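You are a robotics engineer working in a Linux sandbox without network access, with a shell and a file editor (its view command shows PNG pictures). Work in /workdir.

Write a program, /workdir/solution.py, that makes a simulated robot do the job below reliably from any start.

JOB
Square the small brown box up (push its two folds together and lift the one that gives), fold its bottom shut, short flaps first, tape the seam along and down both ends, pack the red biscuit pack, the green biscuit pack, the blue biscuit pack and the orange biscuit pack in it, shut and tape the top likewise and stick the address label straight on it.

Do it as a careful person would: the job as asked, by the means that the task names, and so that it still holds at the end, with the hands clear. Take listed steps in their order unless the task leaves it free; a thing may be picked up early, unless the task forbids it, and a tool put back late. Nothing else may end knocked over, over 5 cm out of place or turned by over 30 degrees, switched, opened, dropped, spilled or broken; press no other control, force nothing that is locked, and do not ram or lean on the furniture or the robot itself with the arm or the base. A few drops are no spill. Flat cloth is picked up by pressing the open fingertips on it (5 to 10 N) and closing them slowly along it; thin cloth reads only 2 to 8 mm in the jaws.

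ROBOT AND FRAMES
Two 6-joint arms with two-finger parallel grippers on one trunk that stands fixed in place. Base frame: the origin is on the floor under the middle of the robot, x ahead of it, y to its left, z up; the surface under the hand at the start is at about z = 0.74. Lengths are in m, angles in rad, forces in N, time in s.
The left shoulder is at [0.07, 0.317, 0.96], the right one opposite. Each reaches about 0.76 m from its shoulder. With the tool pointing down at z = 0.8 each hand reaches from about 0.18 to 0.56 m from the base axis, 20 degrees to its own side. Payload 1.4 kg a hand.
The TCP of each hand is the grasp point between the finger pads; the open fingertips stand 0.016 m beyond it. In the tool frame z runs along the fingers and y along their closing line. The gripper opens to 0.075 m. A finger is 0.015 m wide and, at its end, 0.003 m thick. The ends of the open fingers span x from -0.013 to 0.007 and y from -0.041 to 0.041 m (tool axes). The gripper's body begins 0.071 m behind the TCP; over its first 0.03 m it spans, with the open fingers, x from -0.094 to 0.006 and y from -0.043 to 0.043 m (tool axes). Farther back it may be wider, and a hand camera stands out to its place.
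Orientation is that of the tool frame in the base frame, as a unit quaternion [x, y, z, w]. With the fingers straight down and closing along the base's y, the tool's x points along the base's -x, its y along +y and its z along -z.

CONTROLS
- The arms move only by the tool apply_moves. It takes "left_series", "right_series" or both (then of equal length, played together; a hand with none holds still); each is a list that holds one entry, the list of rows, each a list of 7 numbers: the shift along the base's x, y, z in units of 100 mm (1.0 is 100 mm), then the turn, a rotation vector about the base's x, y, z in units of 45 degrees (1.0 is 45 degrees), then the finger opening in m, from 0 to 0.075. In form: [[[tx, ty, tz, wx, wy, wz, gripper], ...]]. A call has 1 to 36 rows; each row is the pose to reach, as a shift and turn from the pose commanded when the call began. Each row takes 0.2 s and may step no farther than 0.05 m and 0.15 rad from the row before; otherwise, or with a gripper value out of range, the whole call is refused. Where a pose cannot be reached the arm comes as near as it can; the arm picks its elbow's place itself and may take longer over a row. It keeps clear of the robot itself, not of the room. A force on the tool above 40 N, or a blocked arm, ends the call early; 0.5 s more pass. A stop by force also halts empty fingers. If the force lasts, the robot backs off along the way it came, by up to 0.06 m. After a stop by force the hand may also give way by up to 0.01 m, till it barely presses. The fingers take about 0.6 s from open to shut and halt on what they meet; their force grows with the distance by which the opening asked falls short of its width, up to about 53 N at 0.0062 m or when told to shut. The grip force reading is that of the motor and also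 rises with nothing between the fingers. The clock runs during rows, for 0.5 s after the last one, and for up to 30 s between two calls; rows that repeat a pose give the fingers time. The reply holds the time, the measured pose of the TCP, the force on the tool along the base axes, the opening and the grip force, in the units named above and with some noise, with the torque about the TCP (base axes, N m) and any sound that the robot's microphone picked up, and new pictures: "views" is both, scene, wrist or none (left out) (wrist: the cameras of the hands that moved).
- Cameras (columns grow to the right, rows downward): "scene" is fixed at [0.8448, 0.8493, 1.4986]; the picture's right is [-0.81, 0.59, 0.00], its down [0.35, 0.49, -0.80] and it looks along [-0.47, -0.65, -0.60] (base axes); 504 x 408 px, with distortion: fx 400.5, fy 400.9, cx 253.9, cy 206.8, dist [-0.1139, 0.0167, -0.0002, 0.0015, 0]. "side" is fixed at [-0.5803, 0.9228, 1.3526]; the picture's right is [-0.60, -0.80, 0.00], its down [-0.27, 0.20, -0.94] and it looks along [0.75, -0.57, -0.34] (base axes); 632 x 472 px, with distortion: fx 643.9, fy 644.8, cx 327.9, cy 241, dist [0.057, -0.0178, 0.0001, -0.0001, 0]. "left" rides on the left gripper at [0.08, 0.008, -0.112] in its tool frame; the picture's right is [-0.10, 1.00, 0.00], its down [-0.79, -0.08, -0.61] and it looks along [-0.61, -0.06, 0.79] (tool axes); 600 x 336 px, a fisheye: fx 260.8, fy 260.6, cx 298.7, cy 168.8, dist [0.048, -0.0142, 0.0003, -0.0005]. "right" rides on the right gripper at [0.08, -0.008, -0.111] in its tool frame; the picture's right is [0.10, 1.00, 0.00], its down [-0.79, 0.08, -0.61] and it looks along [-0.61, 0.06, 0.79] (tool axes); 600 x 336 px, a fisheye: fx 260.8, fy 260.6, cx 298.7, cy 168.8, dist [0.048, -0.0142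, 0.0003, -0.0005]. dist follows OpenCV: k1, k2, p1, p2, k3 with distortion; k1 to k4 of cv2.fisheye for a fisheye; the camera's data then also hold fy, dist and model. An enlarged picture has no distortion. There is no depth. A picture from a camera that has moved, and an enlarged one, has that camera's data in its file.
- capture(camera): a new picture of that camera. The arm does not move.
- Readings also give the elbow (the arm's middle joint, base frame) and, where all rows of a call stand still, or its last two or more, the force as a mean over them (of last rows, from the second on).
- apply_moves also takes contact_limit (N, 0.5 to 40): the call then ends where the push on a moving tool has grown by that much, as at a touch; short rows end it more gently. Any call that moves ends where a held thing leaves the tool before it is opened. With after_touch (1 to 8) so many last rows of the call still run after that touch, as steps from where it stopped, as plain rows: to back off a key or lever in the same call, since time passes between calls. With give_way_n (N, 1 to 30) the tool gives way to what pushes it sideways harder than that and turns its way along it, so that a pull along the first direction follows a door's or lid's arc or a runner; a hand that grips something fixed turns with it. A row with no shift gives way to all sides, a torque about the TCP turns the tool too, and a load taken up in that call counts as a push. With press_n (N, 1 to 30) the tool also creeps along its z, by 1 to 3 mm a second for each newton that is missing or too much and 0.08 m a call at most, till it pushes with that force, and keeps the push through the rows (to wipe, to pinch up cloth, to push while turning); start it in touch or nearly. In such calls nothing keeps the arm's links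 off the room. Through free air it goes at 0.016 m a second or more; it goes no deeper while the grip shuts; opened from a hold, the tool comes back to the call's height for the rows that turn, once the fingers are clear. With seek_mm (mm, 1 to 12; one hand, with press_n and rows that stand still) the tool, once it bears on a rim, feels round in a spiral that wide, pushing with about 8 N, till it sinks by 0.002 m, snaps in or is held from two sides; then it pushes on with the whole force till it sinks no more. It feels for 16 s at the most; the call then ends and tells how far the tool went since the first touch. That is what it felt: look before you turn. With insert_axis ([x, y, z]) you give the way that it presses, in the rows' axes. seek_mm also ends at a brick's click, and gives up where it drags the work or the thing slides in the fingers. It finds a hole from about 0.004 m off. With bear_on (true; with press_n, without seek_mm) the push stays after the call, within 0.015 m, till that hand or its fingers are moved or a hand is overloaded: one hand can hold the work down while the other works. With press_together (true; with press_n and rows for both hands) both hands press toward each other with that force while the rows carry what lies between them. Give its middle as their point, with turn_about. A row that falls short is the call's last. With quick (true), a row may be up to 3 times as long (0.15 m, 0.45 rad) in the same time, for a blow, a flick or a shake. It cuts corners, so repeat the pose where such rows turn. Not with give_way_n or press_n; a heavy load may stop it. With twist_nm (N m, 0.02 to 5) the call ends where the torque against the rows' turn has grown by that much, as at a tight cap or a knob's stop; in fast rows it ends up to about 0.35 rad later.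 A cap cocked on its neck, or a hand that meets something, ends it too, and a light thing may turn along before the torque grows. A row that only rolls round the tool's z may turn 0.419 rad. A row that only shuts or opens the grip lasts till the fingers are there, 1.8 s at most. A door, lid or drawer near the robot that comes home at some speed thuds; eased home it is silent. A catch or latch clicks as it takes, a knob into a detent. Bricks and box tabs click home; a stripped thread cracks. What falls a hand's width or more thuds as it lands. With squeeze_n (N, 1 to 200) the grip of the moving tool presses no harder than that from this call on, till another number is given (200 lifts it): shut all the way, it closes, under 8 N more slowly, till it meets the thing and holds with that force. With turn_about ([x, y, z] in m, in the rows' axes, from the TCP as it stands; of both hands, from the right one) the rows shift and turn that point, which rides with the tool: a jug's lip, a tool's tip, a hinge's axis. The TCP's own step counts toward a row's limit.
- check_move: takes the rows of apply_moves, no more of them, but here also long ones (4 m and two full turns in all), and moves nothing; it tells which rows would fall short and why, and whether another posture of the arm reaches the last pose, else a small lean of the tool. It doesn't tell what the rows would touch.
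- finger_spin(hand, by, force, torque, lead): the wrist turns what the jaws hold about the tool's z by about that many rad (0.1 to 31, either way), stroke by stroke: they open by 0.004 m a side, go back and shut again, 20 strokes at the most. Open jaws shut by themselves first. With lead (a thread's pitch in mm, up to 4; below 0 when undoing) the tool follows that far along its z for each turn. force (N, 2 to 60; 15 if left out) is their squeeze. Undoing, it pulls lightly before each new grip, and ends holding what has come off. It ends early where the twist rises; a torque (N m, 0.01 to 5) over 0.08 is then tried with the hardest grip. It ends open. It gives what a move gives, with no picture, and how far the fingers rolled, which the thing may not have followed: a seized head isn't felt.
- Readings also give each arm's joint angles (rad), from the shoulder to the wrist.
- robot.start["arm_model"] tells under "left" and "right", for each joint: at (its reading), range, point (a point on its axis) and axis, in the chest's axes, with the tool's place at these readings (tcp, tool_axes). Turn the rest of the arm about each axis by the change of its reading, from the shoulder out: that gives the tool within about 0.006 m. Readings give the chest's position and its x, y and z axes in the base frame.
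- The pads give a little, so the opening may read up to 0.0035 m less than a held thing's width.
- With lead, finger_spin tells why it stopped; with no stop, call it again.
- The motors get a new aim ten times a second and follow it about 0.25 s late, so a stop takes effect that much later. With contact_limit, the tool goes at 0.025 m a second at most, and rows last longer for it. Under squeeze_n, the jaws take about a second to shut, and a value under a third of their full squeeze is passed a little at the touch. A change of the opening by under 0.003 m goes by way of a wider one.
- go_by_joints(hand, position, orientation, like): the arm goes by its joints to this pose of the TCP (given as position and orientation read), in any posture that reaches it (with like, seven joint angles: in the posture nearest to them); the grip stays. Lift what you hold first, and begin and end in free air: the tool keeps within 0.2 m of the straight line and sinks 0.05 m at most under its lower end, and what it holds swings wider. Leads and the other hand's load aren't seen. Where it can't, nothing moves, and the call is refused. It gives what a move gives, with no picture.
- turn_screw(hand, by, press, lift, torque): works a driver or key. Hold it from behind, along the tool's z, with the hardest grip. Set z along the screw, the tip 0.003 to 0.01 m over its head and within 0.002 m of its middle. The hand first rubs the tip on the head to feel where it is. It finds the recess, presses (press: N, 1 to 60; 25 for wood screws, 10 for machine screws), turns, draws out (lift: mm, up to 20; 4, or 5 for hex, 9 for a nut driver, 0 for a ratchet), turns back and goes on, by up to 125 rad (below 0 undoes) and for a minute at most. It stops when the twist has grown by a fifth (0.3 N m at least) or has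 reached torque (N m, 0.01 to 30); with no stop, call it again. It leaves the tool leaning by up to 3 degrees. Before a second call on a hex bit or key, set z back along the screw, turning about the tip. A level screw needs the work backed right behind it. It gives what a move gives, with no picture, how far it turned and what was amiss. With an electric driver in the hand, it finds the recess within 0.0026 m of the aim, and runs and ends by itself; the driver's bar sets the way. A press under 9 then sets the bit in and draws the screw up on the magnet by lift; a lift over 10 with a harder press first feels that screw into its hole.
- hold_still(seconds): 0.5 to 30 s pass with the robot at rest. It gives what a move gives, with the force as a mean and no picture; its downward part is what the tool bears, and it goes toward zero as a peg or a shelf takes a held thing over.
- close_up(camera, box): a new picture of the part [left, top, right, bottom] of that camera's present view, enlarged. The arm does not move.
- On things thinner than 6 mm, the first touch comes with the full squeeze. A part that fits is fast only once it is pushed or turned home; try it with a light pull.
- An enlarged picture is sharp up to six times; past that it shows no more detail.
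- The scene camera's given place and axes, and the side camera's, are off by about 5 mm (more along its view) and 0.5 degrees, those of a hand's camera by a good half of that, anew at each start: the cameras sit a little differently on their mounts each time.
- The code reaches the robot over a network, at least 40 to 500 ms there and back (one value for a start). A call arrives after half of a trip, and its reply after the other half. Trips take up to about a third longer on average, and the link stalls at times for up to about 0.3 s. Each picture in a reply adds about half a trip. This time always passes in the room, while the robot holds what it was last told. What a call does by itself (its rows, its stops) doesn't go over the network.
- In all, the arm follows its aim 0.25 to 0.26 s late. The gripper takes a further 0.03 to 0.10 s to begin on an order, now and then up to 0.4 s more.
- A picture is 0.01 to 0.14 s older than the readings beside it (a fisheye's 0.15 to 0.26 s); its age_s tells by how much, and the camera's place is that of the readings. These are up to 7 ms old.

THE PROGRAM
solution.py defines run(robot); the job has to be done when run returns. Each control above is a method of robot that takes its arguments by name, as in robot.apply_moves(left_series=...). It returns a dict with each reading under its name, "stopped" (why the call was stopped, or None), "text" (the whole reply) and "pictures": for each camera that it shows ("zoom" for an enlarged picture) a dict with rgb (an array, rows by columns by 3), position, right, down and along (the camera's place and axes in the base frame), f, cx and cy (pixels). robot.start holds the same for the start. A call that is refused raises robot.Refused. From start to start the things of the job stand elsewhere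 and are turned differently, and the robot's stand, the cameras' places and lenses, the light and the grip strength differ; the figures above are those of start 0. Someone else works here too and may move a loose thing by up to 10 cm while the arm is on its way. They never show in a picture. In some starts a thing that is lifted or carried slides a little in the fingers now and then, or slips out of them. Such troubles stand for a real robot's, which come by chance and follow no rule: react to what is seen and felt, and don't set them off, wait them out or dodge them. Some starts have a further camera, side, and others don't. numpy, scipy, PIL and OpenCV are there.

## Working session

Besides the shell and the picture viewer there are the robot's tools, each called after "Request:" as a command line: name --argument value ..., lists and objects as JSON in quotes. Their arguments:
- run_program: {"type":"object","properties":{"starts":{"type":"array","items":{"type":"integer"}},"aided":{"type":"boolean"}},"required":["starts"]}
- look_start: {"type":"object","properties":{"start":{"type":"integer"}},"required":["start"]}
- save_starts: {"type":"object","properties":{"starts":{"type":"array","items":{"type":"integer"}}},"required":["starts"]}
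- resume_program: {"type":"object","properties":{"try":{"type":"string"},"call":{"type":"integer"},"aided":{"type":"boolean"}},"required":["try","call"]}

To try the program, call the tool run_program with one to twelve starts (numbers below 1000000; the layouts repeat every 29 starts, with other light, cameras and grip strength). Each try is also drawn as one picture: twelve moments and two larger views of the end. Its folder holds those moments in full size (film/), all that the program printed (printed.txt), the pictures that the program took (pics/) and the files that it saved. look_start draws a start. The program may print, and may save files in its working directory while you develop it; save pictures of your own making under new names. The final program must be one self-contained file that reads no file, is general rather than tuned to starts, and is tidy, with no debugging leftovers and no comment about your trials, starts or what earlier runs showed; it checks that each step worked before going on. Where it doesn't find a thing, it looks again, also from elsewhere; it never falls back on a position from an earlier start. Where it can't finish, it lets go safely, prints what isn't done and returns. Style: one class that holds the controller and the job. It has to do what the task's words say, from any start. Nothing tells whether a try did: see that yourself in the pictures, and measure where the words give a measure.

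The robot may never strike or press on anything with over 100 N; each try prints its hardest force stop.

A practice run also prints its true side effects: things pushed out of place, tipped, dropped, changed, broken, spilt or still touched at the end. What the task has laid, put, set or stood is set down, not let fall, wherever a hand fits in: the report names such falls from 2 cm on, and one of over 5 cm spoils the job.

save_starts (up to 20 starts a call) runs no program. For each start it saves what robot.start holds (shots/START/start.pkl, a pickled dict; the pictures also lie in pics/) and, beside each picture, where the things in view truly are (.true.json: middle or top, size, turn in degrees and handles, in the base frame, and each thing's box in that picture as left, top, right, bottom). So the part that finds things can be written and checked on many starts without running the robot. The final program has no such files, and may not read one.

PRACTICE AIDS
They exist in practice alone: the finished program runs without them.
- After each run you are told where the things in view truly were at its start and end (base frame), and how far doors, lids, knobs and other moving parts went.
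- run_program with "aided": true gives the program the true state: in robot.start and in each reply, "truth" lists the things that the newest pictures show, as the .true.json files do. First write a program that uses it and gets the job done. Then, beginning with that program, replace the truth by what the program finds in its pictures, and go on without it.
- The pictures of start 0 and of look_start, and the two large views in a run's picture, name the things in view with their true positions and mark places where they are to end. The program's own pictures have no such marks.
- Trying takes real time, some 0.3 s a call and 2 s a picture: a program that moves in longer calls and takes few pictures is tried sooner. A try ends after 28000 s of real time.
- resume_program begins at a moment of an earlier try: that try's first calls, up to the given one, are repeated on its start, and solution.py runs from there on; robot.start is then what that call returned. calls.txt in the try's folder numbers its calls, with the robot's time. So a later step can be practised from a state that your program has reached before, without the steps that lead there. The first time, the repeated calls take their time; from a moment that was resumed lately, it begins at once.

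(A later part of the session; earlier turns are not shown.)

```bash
    def calibrate(self):
        """Look at the things from several postures, which tells the errors of arms and cameras."""
        for arm in self.arms:
            good = 0
            for q in self.CALIBRATION:
                self.swing(arm, *self.forward(arm, np.array(q) * DEG, self.known)[:2])
                good += self.fit(self.shots([arm.name]), list(self.things), self.SURE) > self.SURE
            self.swing(arm, *self.watch(arm))
            if good < 3:
                raise RuntimeError(f"cannot calibrate the {arm.name} arm")
        right = self.outline(self.solids("tape board", self.known))[0][:, 1].max()
        left = self.outline(self.solids("pack board", self.known))[0][:, 1].min()
        self.corridor = right, left
        self.spot = np.array([0.43, np.clip(0.03, right + 0.19, max(left - 0.2, right + 0.19)), 0])

EOF
cat > src/50_box.py <<'EOF'
    # ------------------------------------------------------------------ squaring and turning the box

    def drag(self, top, shift, turn, tilt, forward, depth, push):
        """Move the box over the table with a fingertip of each hand on its top."""
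        def way(arm, share, height, force=0):
            spoke = rz(turn * (share - 0.5)) @ EY * 0.088 * arm.side
            axes = rz(turn * (share - 0.5) * (0.5 if forward else 1)) @ inward(arm, tilt, forward)
            along = unit(shift + np.cross(turn * DEG * UP, spoke))
            return *by_tip(axes, top + share * shift + spoke + height * UP), 0, force * (push[0] * along - push[1] * UP)

        self.both(lambda arm: way(arm, 0, 0.04))
        self.both(lambda arm: way(arm, 0, -depth), step=0.012)
        self.both(lambda arm: [way(arm, share, -depth, 1) for share in np.linspace(0, 1, 7)], step=0.012, turn=2.9)
        self.both(lambda arm: way(arm, 1, 0.05))

    def slide(self):
        """Bring the flat blank between the boards, with the fold that gives to the right."""
        right, left = self.corridor
        goal = np.array([self.known["tape board"][0] - 0.1,
                         right + 0.186 + np.clip((left - right - 0.372) / 2 + 0.005, 0.04, 0.055), 0])
        for _ in range(10):
            self.come_to("box", ("scene", "left", "right"), lambda: self.both(lambda arm: (
                *by_tip(inward(arm, 15), self.known["box"][:3] + [-0.03, 0.11 * arm.side, 0.09]), 0)))
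            middle, yaw = self.known["box"][:3] * FLAT, wrap(self.known["box"][3])
            if abs(yaw) < 4 and norm(goal - middle) < 0.012:
                return
            turn = -np.clip(yaw, -50, 50)
            shift = goal - middle + EY * (abs(yaw + turn) > 10) * ((left + right) / 2 - goal[1])
            self.drag(middle + 0.752 * UP, shift, turn, 15, 0, 0.008, (3, 1))
            self.expect_box(middle + shift, yaw + turn, -1, -88)
        raise RuntimeError("the blank does not slide into place")

    def square(self):
        """Push the folds together, lift the one that gives, and fold it past square so that it stays there."""
        left, right, yaw = self.left, self.right, self.known["box"][3]
        frame = rz(yaw)
        out, middle = -frame[:, 1], self.known["box"][:3] * FLAT + self.TABLE * UP
        stop, stop_axes = by_tip(frame @ inward(left, 25), middle - 0.199 * out)
        cradle, axes = by_tip(frame @ inward(right, 15), middle + 0.196 * out + 0.011 * UP, -0.0075)
        self.move((stop + 0.05 * UP, stop_axes, 0), (cradle + 0.05 * UP, axes, 0.015))
        self.move([(stop + 0.015 * UP,), (stop - 0.008 * UP,)], [(cradle + 0.015 * UP,), (cradle - 0.016 * UP,)],
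                  step=0.008)
        self.go(right, (right.aim[0] - 0.03 * out,), step=0.008)
        for arm, force in ((left, 3 * out - 5 * UP), (right, -5 * out - 3 * UP)):
            arm.aim = (self.pose(arm)[0], *arm.aim[1:3], force)
            arm.course = self.inverse(arm, *arm.aim[:2])[0]
        self.move((None, None, None, 10 * out - 6 * UP), (None, None, None, -10 * out - 3 * UP), hold=1)
        stop, pivot = self.pose(left)[0], self.pose(right)[0] - 0.15 * out - 0.005 * UP
        self.go(right, (right.aim[0] + 0.025 * UP, None, None, -10 * out), step=0.006)
        for force in (15, 19, 22, 25, 28):
            self.move((None, None, None, force * out - 6 * UP), (None, None, None, -force * out), hold=1)
            if self.opened((stop + pivot + 0.15 * out) / 2, yaw):
                break
        else:
            self.move((None, None, None, 8 * out - 6 * UP), (pivot + 0.15 * out, None, None, -8 * out), step=0.006)
            raise RuntimeError("the fold does not give")

        def fold(angle, force):
            tilt = np.interp(angle, [20, 88, 150], [15, 40, 50])
            return pivot + 0.15 * (cos(angle) * out + sin(angle) * UP), frame @ inward(right, tilt), None, force

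        steps = [(20, 10, 0), (30, 6, 0), (45, 3.5, 0.5), (60, 2.5, 1.5), (75, 2, 3), (88, 2, 4)]
        self.move([(None, None, None, min(push, 4) * out - 4 * UP) for _, push, _ in steps],
                  [fold(angle, -push * out - down * UP) for angle, push, down in steps], step=0.01)
        self.go(left, (stop + 0.02 * (UP - out), None, None, ZERO), (stop - 0.12 * out + 0.1 * UP,),
                (stop - 0.17 * out + 0.17 * UP,), step=0.015)
        over = 148
        self.go(right, *[fold(angle, -(over - angle) / 30 * (out + UP) - 2.5 * UP) for angle in np.linspace(88, over, 8)],
                *[fold(angle, -2 * UP) for angle in np.linspace(over, 88, 8)], step=0.012)
        top = right.aim[0]
        self.go(right, (top + 0.02 * UP + 0.01 * out, None, None, ZERO), (top + 0.04 * UP + 0.08 * out,), step=0.012)
        self.expect_box(pivot - 0.11 * out, yaw, -1)
        self.see("box")
        if abs(self.known["box"][6]) > 12:
            raise RuntimeError("the box does not stay square")

    def opened(self, middle, yaw):
        """Whether the pushed blank's layers have parted."""
        self.expect("box", [*middle[:2], 0.758], yaw, ry(-90), (0.004, 0.004, 0.004, 1, 1, 2),
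                    [-84] + [0] * 8, [4] + [0.5] * 8)
        return self.glance("box") and self.known["box"][6] > -83

    def tip(self, lying, x, ahead, low=0.0, **state):
        """Pinch both ends off centre and lift, so that the side facing the robot turns up."""
        def way(arm, point, yaw, forward, gap, force=0.0, lift=0.0):
            axes = rz(arm.side * max(arm.side * yaw, -3)) @ inward(arm, 55, forward)
            out = arm.side * rz(yaw)[:, 1]
            return *by_tip(axes, point + (0.1135 + gap) * out, -0.003 * arm.side), 0, lift * UP - force * out

        def pinch():
            return self.known["box"][:3] - ahead * rz(self.known["box"][3])[:, 0] - low * UP, self.known["box"][3]

        self.come_to("box", ("scene", "left", "right"), lambda: self.both(
            lambda arm: way(arm, pinch()[0] + 0.1 * UP, pinch()[1], 20, 0.05)))
        (start, yaw), middle, rack = pinch(), *self.known["box"][[2, 6]]
        self.expect_box((x + low, self.spot[1]), 0, lying, rack, **state)
        end = np.array([x, self.spot[1], self.known["box"][2] + ahead])
        height = self.TABLE + np.hypot(end[2] - self.TABLE, middle - self.TABLE) + 0.015
        up = (start + rz(yaw)[:, 0] * (x - start[0])) * FLAT + height * UP
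        self.both(lambda arm: way(arm, start, yaw, 50, 0.02))
        self.both(lambda arm: [way(arm, start, yaw, 50, -0.003, force) for force in (0, 3)], step=0.006)
        self.both(lambda arm: [way(arm, start + (up - start) * [share, share, sin(90 * share)], yaw, 50 - 55 * share,
                                   -0.003, 3, 0.5) for share in (0.25, 0.5, 0.75, 1)], step=0.01, hold=2)
        self.both(lambda arm: [way(arm, up + share * (end - up) * FLAT, yaw * (1 - share), -5, -0.003, 3, 0.5)
                               for share in (0.33, 0.67, 1)], step=0.008, turn=2.3, hold=2)
        self.both(lambda arm: [way(arm, end, 0, -5, gap, force) for gap, force in ((-0.003, 3), (-0.003, 0), (0.04, 0))],
                  step=0.008)
        self.see("box")

    def stand_up(self):
        """Stand the lying tube on its top flaps."""
        self.tip(0, 0.43, 0.035)

    def turn_back(self):
        """Turn the shut box until its seam runs across."""
        for _ in range(5):
            middle, yaw = self.known["box"][:3], self.known["box"][3]
            shift = (self.spot - middle) * FLAT
            if abs(yaw) < 7 and norm(shift) < 0.03:
                return
            turn = -np.clip(1.2 * yaw, -70, 70)
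            self.drag(middle + 0.05 * UP, shift, turn, 25, 20, 0.002, (1, 1.5))
            self.expect_box(middle + 0.8 * shift, yaw + 0.7 * turn, upper=[90] * 4, loose=[1] * 4, doubt=2.5)
            self.see("box")
        raise RuntimeError("the box does not turn")

    def lay_down(self):
        self.tip(1, 0.43, 0.055, 0.015, upper=[90] * 4, loose=[1] * 4)

    def set_upright(self):
        self.tip(0, 0.4, 0.05, lower=90)

EOF
cat > src/60_flaps.py <<'EOF'
    # ------------------------------------------------------------------ shutting the flaps

    def take_frame(self):
        """The middle of the standing box's rim, and its axes: x away from the robot, y along the seam."""
        self.rim, self.frame = self.known["box"][:3] + 0.048 * UP, rz(self.known["box"][3])

    def at_short(self, arm, angle, force=0.0):
        """A fingertip on the outside of a short flap."""
        out = arm.side * self.frame[:, 1]
        along, normal = UP * cos(angle) - out * sin(angle), out * cos(angle) + UP * sin(angle)
        axes = self.frame @ inward(arm, np.interp(angle, [0, 90, 140], [50, 25, 5]), 8 * (arm.side < 0))
        tip = self.rim - self.CARD * UP + 0.11 * out - 0.025 * self.frame[:, 0] + 0.045 * along + 0.006 * normal
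        return *by_tip(axes, tip), 0, -force * normal

    def at_far(self, angle, grip=0.0, force=ZERO, radius=0.05, y=0.086):
        """The left hand's pinch on the side of the far long flap."""
        flap = self.frame @ ry(-angle)
        tip = self.rim + self.frame @ [0.075, y, 0] + flap @ [self.CARD / 2, 0, radius]
        return *by_tip(flap @ aim(-90, 69), tip, 0, 0.008), grip, force

    def at_near(self, angle, force=0.0, up=0.0):
        """The right fingertips on the outside of the near long flap."""
        flap = self.frame @ ry(angle)
        tip = self.rim + self.frame @ [-0.075, 0, up] + flap @ [-self.CARD - 0.002 * cos(angle), 0, 0.06]
        return *by_tip(self.frame @ aim(30, np.interp(angle, [0, 90], [60, 50])), tip), 0, force * flap[:, 0]

    def astride(self, angle, force=0.0, up=0.0, y=0.04, tilt=55):
        """The open left hand with one finger on the far long flap and, once that is flat, one on the near."""
        flap = self.frame @ ry(-angle)
        tip = self.rim + self.frame @ [0.0765, y, up] + flap @ [self.CARD, 0, 0.055]
        return *by_tip(self.frame @ aim(-90, tilt), tip, 0.024), 0.045, -force * flap[:, 0]

    def see_flaps(self, upper, loose, wide=False):
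        """Look at the standing box, whose upper flaps should be at these angles."""
        self.expect_box(self.rim, heading(self.frame[:, 0]), 0, 0, upper, self.lower, loose)
        found = self.see("box") if wide else self.glance("box")
        self.take_frame()
        return found

    def fold_shorts(self):
        """Fold both short flaps well past flat, so that they spring back less."""
        def ready():
            self.take_frame()
            self.both(lambda arm: (*self.easy(arm, self.at_short(arm, -25)[0] + 0.06 * UP, self.at_short(arm, -25)[1]), 0))

        self.lower = 90 if self.known["box"][2] < 0.82 else 0
        self.come_to("box", ("scene", "left", "right"), ready)
        self.take_frame()
        over = 130 if self.lower else 135
        self.both(lambda arm: self.at_short(arm, -25))
        self.both(lambda arm: [self.at_short(arm, angle, 1.5) for angle in np.linspace(-25, over, 15)], step=0.008, hold=2)
        self.both(lambda arm: [self.at_short(arm, angle) for angle in np.linspace(over, 60, 8)], step=0.008)
        side = self.frame[:, 1]
        self.move((self.left.aim[0] + 0.08 * UP + 0.07 * side, self.frame @ inward(self.left, 50, 20)),
                  (self.right.aim[0] + 0.08 * UP - 0.02 * side, self.frame @ inward(self.right, 45, 15)))
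        self.see_flaps((0, 67, 0, 67), (3, 8, 3, 8), True)
        if min(self.known["box"][[8, 10]]) < 45:
            raise RuntimeError("the short flaps do not stay folded")

    def tow(self, x, yaw, angle):
        """Move and turn the box by its pinched far flap."""
        rim, start, way = self.rim, heading(self.frame[:, 0]), []
        for share in np.linspace(0, 1, 5):
            self.rim = rim + share * ([x, self.spot[1] - 0.01, 0] - rim) * FLAT
            self.frame = rz(start + share * (yaw - start))
            way.append(self.at_far(angle))
        self.go(self.left, *way, step=0.012, turn=3.4)

    def fold_longs(self):
        """Fold the long flaps over the short ones, and end with the left hand holding both down."""
        left, right = self.left, self.right
        self.move([self.at_far(15, 0.045, radius=0.09, y=0.16), self.at_far(0, 0.045, radius=0.07, y=0.15)],
                  (self.rim + [-0.06, -0.2, 0.12], aim(10, 30)))
        self.go(left, self.at_far(0, 0.045), step=0.01)
        self.go(left, self.at_far(0), hold=4, squeeze_n=30)
        if not 0.001 < self.width(left) < 0.008:
            raise RuntimeError("missed the far flap")
        self.tow(0.41, 28, 0)
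        self.see_flaps((0, 67, 0, 67), (3, 8, 3, 8))
        away = self.frame[:, 0]
        p, axes = by_tip(self.frame @ aim(-85, -33.5), self.rim + self.frame @ [-0.025, 0.055, 0])
        above = [(p + 0.06 * UP, rot(-6 * self.frame[:, 1]) @ axes, 0, ZERO),
                 (p + 0.11 * UP - 0.01 * away, rot(-18 * self.frame[:, 1]) @ axes, 0)]
        self.go(right, *above[::-1])
        self.go(right, (p - 0.006 * UP, axes, 0, -2 * UP), step=0.01)
        self.go(left, *[self.at_far(angle, 0, -3 * UP) for angle in (0, 15, 30, 43)], step=0.008, turn=3.4)
        self.go(right, *above, (self.rim + [-0.02, -0.17, 0.13], aim(60, 50)), step=0.015)
        self.go(left, *[self.at_far(angle, 0, -3 * UP) for angle in (55, 63)], step=0.008, turn=3.4)
        self.tow(0.44, 56, 63)
        self.see_flaps((60, 87, 0, 87), (6, 4, 3, 4))
        away, angles = self.frame[:, 0], (0, 10, 20, 30, 45, 60, 75, 90)
        self.go(right, self.at_near(-25, up=0.04), self.at_near(-20), step=0.015)
        self.move([self.at_far(63, 0, -3 * UP - 5 * cos(angle) * (angle > 0) * away) for angle in angles],
                  [self.at_near(angle, 6 * (angle > 0)) for angle in angles], step=0.008)
        self.go(right, (None, None, None, -9 * UP))
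        self.go(left, self.at_far(55), self.at_far(40), *[self.at_far(38, 0.03)] * 3,
                self.at_far(38, 0.03, radius=0.08, y=0.14), step=0.01)
        self.go(left, self.astride(25, up=0.05, y=0.1), step=0.012)
        self.see_flaps((32, 90, 88, 90), (8, 2, 4, 2))
        if self.known["box"][9] < 78:
            raise RuntimeError("the near flap is not down")
        self.go(left, self.astride(25, up=0.04), self.astride(25), step=0.012)
        self.go(left, *[self.astride(*step) for step in ((36, 1), (48, 2), (60, 3.5), (75, 5), (90, 6), (90, 11))],
                step=0.008)
        self.go(right, (right.aim[0] + 0.04 * UP - 0.03 * away, None, None, ZERO),
                (self.rim + [-0.02, -0.22, 0.08], aim(60, 45)))
        self.go(left, self.astride(90, 11, tilt=28), self.astride(90, 20, tilt=28))
        if not self.see_flaps([88] * 4, (4, 2, 4, 2)) or min(self.known["box"][[7, 9]]) < 80:
            raise RuntimeError("the long flaps are not flat")

EOF
cat > src/70_tape.py <<'EOF'
    # ------------------------------------------------------------------ taping

    def grab_gun(self, reverse):
        """Take the lying gun by its handle; the reversed grip is the one to tape with."""
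        right = self.right
        right.grasp = (np.array([0.04, 0, -0.006]), aim(180, -12)) if reverse else (
            np.array([0.035, 0, -0.006]), aim(0, 15))

        def above():
            p, axes = self.carrying(right, *self.placed("gun"))
            self.swing(right, *self.easy(right, p + 0.07 * UP, axes), 0.055)

        self.come_to("gun", ("scene", "right"), above)
        p, axes = self.carrying(right, *self.placed("gun"))
        self.go(right, (p + 0.04 * UP, axes), (p,), step=0.015, hold=1)
        self.go(right, (None, None, 0), hold=4, squeeze_n=200)
        if not 0.017 < self.width(right) < 0.03:
            raise RuntimeError("missed the gun's handle")
        self.grasped(right, "gun", 4, np.array([0.1175, 0.0255, 0]))

    def put_gun(self, place, yaw):
        """Set the gun down on its side, from just over that place."""
        right = self.right
        self.go(right, *[self.carrying(right, place + height * UP, rz(yaw)) for height in (0.03, 0)], step=0.015)
        self.let_go(right, 0.055)
        self.go(right, self.easy(right, right.aim[0] + 0.08 * UP, right.aim[1]))
        self.expect("gun", place, yaw)
        self.see("gun", ("scene", "right"))

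    def shift_gun(self, place, yaw):
        self.grab_gun(False)
        right, (start, frame) = self.right, self.placed("gun")
        self.gun_home = self.gun_home or (start, heading(frame[:, 0]))
        turn = wrap(yaw - heading(frame[:, 0]))
        self.go(right, *[self.carrying(right, start + share * (place - start) + 0.035 * UP, rz(share * turn) @ frame)
                         for share in (0, 0.33, 0.67, 1)], step=0.015)
        self.check_grasp(right, "gun", ("scene", "right"))
        self.put_gun(place, yaw)

    def gun_stand(self):
        """Where the gun lies between the seams: across the arm, so that both grips reach it."""
        place = self.known["tape board"][:3] * FLAT + [-0.095, -0.073, 0.777]
        return place, np.clip(heading(place - [0.06, -0.3, 0]) + 97, 62, 85)

    def turn_gun(self):
        self.shift_gun(*self.gun_stand())

    def return_gun(self):
        self.shift_gun(*self.gun_home)

    def gun_upright(self, place, steep, yaw):
        """The tool pose that puts the roller at place, with the handle's axis that steep."""
        return self.carrying(self.right, place, rz(yaw) @ ry(steep) @ rx(90), self.ROLLER)

    def fetch_gun(self):
        right = self.right
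        self.grab_gun(True)
        self.go(right, self.easy(right, right.aim[0] + 0.1 * UP, right.aim[1]), step=0.015)
        self.check_grasp(right, "gun", ("scene", "right"))
        self.swing(right, *self.gun_upright(np.array([0.5, self.spot[1] - 0.26, 0.9]), 75, -45), turn=4.6, step=0.025)
        self.check_grasp(right, "gun", ("scene", "right"))

    def roller(self):
        """The roller's middle: how far along the seam from its start, how high over the rim, how far aside."""
        x, y, z = (self.carried(self.right, self.ROLLER)[0] - self.rim) @ self.frame
        return np.array([y + 0.1135, z, x])

    def roll(self, along, height, steep, force=(0, 0), free=(1, 1, 1), close=1.0, tries=1):
        """Move the roller, and learn from how it misses along the free directions."""
        right, seam = self.right, self.frame[:, 1]
        for _ in range(tries):
            t, z, x = self.miss + [along, height, 0]
            p, axes = self.gun_upright(self.rim + self.frame @ [x, t - 0.1135, z], steep, heading(-seam))
            self.go(right, (p, axes, 0, force[0] * seam + force[1] * UP), step=0.006, turn=2.9)
            error = ([along, height, 0] - self.roller()) * free
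            self.miss = self.miss + 0.7 * error
            if np.abs(error).max() < close:
                break
        return self.roller()

    def step_aside(self):
        """Take the left hand off the seam and hold the box at its far edge."""
        away, seam = self.frame[:, 0], self.frame[:, 1]
        p, axes = by_tip(self.frame @ ry(40) @ aim(-90, 17), self.rim + 0.058 * away + 0.002 * UP)
        self.go(self.left, (None, self.frame @ aim(-90, 38), None, ZERO), (self.left.aim[0] + 0.04 * UP + 0.03 * seam,),
                (p + 0.04 * UP + 0.03 * seam + 0.02 * away, axes, 0))
        self.go(self.left, (p + 0.02 * UP,), (p,), (p, axes, 0, -10 * UP), step=0.012)

    def tape_seam(self):
        """Roll the tape up one end, along the seam and down the other end, and cut it there."""
        right, wall, top = self.right, (0, 1, 1), (1, 0, 1)
        self.go(right, self.gun_upright(self.rim + self.frame @ [0, -0.175, 0.01], 87, heading(-self.frame[:, 1])))
        self.check_grasp(right, "gun", ("scene", "left", "right"))
        right.lever, self.miss = right.grasp[1].T @ (self.ROLLER - right.grasp[0]), ZERO
        self.roll(-0.035, -0.044, 87, close=0.004, tries=4)
        self.roll(-0.014, -0.046, 87, free=wall)
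        start = self.roll(-0.012, -0.046, 87, (1.5, 0), wall, 0.004, 4)[0]
        for height in (-0.04, -0.028, -0.016, -0.006):
            self.roll(start, height, 87, (5, 0), wall)
        self.roll(start, -0.002, 87, free=wall)
        self.roll(start - 0.004, 0.024, 87, close=0.006, tries=2)
        self.roll(start + 0.024, 0.024, 85, close=0.005, tries=3)
        self.roll(start + 0.025, 0.016, 85, free=top)
        level = self.roll(start + 0.026, 0.014, 85, (0, -1.5), top)[1]
        for along in (0.035, 0.05):
            self.roll(start + along, level, 85, (0, -5), top)
        self.roll(start + 0.052, level, 85, (0, -8), (0, 0, 1))
        self.step_aside()
        for along, steep in ((0.08, 80), (0.11, 75), (0.15, 60), (0.19, 45), (0.215, 37), (0.228, 37)):
            self.roll(start + along, level, steep, (0, -5), top)
        self.roll(start + 0.23, level, 37, free=top)
        end = start + 0.251
        self.roll(end + 0.008, level + 0.003, 37, close=0.006, tries=2)
        self.roll(end + 0.006, -0.008, 37, close=0.005, tries=3)
        self.roll(end, -0.009, 37, free=wall)
        end = self.roll(end - 0.002, -0.01, 37, (-1.5, 0), wall)[0]
        for height in (-0.02, -0.032, -0.042):
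            self.roll(end, height, 37, (-5, 0), wall)
        for steep in (47, 55, 63):
            self.roll(end, -0.044, steep, (-4.5, 0), wall)
            if "snap" in self.reply["text"]:
                break
        self.roll(end, -0.044, steep, free=ZERO)
        self.roll(0.28, -0.042, steep, free=ZERO)

    def leave_gun(self):
        """Lift both hands off the box and lay the gun on its stand."""
        left, right, (place, yaw) = self.left, self.right, self.gun_stand()
        self.go(right, self.gun_upright(self.rim + self.frame @ [0, 0.157, 0.045], 67, heading(-self.frame[:, 1])),
                self.gun_upright(np.array([0.46, self.spot[1] - 0.23, 0.95]), 75, -45))
        self.go(left, (left.aim[0] + 0.05 * UP + 0.03 * self.frame[:, 0], None, None, ZERO))
        self.swing(right, *self.carrying(right, place + 0.1 * UP, rz(yaw)), turn=4.6, step=0.025)
        self.check_grasp(right, "gun", ("scene", "right"))
        self.put_gun(place, yaw)
        self.swing(left, *self.watch(left))
        self.swing(right, *self.watch(right))
        self.see_flaps([88] * 4, (6, 2, 6, 2), True)
        if min(self.known["box"][[7, 9]]) < 78:
            raise RuntimeError("the tape does not hold the flaps")

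EOF
cat > src/80_pack.py <<'EOF'
    # ------------------------------------------------------------------ packing

    def pack(self, name, far, side):
        """Set a pack on the box's floor, in the far or near row, at the left (1) or right (-1) end."""
        left = self.left
        left.grasp = (np.array([0, -0.041, 0.018]), aim(-90, -6)) if side > 0 else (
            np.array([0, 0.039, 0.018]), aim(-90, 3))

        def grip():
            middle, frame = self.placed(name)
            return max((self.carrying(left, middle, rz(turn) @ frame) for turn in (0, 180)),
                       key=lambda pose: self.inverse(left, *pose)[1])

        self.come_to(name, ("left",), lambda: self.swing(
            left, *self.easy(left, grip()[0] + 0.1 * UP, grip()[1]), 0.072))
        p, axes = grip()
        if (axes[:, 0] @ self.placed(name)[1][:, 1]) < 0:
            self.things[name] = rz(180)
        self.go(left, self.easy(left, p + 0.04 * UP, axes), (p, axes), step=0.015, hold=1)
        self.go(left, (None, None, 0), hold=5, squeeze_n=25)
        if not 0.043 < self.width(left) < 0.056:
            raise RuntimeError(f"missed the {name} pack")
        self.grasped(left, name, 0.9)
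        self.go(left, self.easy(left, p + 0.04 * UP, axes), self.easy(left, p * FLAT + 0.98 * UP, axes))
        lean = -15 if far else 3

        def at(x, y, z, lean=lean):
            return self.easy(left, *self.carrying(left, self.rim * FLAT + self.frame @ [x, y, z], self.frame @ ry(lean)))

        def above():
            self.take_frame()
            self.swing(left, *at(0, y_in, 0.97, 0))

        x, y, y_in = 0.035 if far else -0.021, 0.056 if side > 0 else -0.052, 0.045 if side > 0 else -0.042
        self.come_to("box", ("scene", "right"), above)
        self.take_frame()
        self.check_grasp(left, name, ("left",))
        self.go(left, at(0, y_in, 0.92, 0), at(0.4 * x, y_in, 0.85), at(x, y_in, 0.82), at(x, y, 0.8), step=0.015)
        self.go(left, at(x, y, 0.749 + 0.019 * cos(lean) + 0.025 * abs(sin(lean))), step=0.01, hold=1)
        self.let_go(left, 0.059)
        self.go(left, at(x, y - 0.004 * side, 0.81), at(0.3 * x, y_in, 0.87, lean / 2), at(0, y_in, 0.95, 0), step=0.015)
        self.expect(name, self.rim * FLAT + self.frame @ [x, y, 0.766], heading(self.frame[:, 0]),
                    spread=(0.006, 0.004, 0.003, 4, 3, 3))
        if not self.glance(name, ("scene", "left")) or self.known[name][2] > 0.775:
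            raise RuntimeError(f"the {name} pack does not lie flat in the box")

    def fill(self):
        self.swing(self.right, *self.watch(self.right))
        for name, far, side in zip(self.PACKS, (True, True, False, False), (1, -1, 1, -1)):
            self.pack(name, far, side)

    # ------------------------------------------------------------------ the label

    @staticmethod
    def level(tip, yaw, pitch=28):
        """The right hand on its side, with its fingers over and under a level edge."""
        z, x = rz(yaw) @ ry(pitch) @ EX, -rz(yaw) @ EY
        return tip - 0.016 * z - 0.002 * x, np.column_stack([x, np.cross(z, x), z])

    def take_label(self):
        """Pinch the label's free end and peel it off the feeder."""
        right = self.right

        def at(ahead, up, pitch=28):
            middle, frame = self.placed("feeder")
            return self.level(middle + frame @ [ahead - 0.047, 0, up - 0.001], self.known["feeder"][3], pitch)

        self.swing(right, *at(-0.04, 0.07), 0.034)
        self.come_to("feeder", ("right",), lambda: self.go(right, at(-0.04, 0.03), at(-0.03, 0.005)))
        self.go(right, at(-0.012, 0), at(0, 0), step=0.008, hold=1)
        self.go(right, (None, None, 0), hold=5, squeeze_n=20)
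        if self.width(right) > 0.002:
            self.go(right, (None, None, 0.034), hold=2)
            raise RuntimeError("the fingers met the feeder")
        self.go(right, at(0, 0.015), step=0.005)
        self.go(right, at(0.005, 0.05), at(0.015, 0.09), step=0.008)
        self.go(right, at(0.015, 0.15, 15), step=0.012)

    def stick_label(self):
        """Set the label's free end on the box and lower the rest, along the seam and beside it."""
        right = self.right

        def at(angle, up=0.0, back=0.0):
            ahead = -self.frame[:, 1]
            end = self.rim + self.frame @ [-0.028, -0.057, self.CARD]
            tip = end + 0.102 * (sin(angle) * UP - cos(angle) * ahead) + up * UP - back * ahead
            return self.level(tip, heading(ahead))

        def above():
            self.take_frame()
            self.swing(right, *at(41, 0.04), turn=4.6, step=0.025)

        self.come_to("box", ("scene", "left"), above)
        self.take_frame()
        self.go(right, at(41, 0.02), at(41), *[at(angle) for angle in (30, 20, 10, 2)], step=0.006)
        self.go(right, (*at(2, 0.005), 0.01), hold=2)
        self.go(right, at(2, 0.006, 0.015), at(2, 0.008, 0.04), step=0.005)
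        self.go(right, at(2, 0.06, 0.05))
        self.expect("label", self.rim + self.frame @ [-0.028, 0, 0.003], heading(self.frame[:, 1]),
                    spread=(0.008, 0.008, 0.002, 4, 1, 1))
        if not self.glance("label", radius=0.04):
            raise RuntimeError("the label is not on the box")

    def press_label(self):
        """Press the label on with the fingertips, and take the hands away."""
        right, (middle, frame) = self.right, self.placed("label")
        axes = rz(heading(-self.frame[:, 1])) @ aim(0, 12)
        for along in (-0.04, 0, 0.04):
            p = by_tip(axes, middle + along * frame[:, 0])[0]
            self.go(right, (p + 0.02 * UP, axes, 0.04))
            self.go(right, (p,), (p, None, None, -5 * UP), step=0.008, hold=2)
            self.go(right, (p + 0.02 * UP, None, None, ZERO))
        self.stand_back()

EOF
cat > src/90_run.py <<'EOF'
    # ------------------------------------------------------------------ the job

    def steps(self):
        shut = [self.fold_shorts, self.fold_longs, self.fetch_gun, self.tape_seam, self.leave_gun]
        return [self.survey, self.calibrate, self.slide, self.square, self.stand_up, self.turn_gun, *shut,
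                self.turn_back, self.lay_down, self.set_upright, self.fill, *shut,
                self.return_gun, self.take_label, self.stick_label, self.press_label]

EOF
sed -i 's/        self.things = {}/        self.things, self.gun_home = {}, None/' src/10_base.py; ./build.sh; wc packer.py
```

```text
 1285  8627 70060 packer.py
```

```bash
cd /workdir && ls && cat build.sh && wc -l src/*.py packer.py dev.py mock.py
```

```text
__pycache__
body.py
build.sh
cal0.pkl
cal0.py
cal2.pkl
design.pkl
dev.py
ds.py
err.pkl
hand.py
jfit.py
job.py
kin.py
lay.py
lib.py
mock.py
mont.py
old
packer.py
packopt.py
pics
reach.py
reach2.py
runs
shots
solution.py
src
start0
stroke045.py
t_cal.py
t_cal2.py
t_design.py
t_err.py
t_find.py
t_fing.py
t_gun.py
t_reg.py
t_reg2.py
tr.py
v.sh
vis.py
#!/bin/bash
cd /workdir; cat src/*.py > packer.py; python3 -m pyflakes packer.py 2>/dev/null; python3 -c "import packer"
   318 src/10_base.py
    55 src/20_vision.py
    76 src/25_shapes.py
   130 src/30_fit.py
   126 src/35_find.py
    76 src/40_start.py
   132 src/50_box.py
   110 src/60_flaps.py
   140 src/70_tape.py
   114 src/80_pack.py
     8 src/90_run.py
  1285 packer.py
    31 dev.py
    39 mock.py
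  2640 total
```

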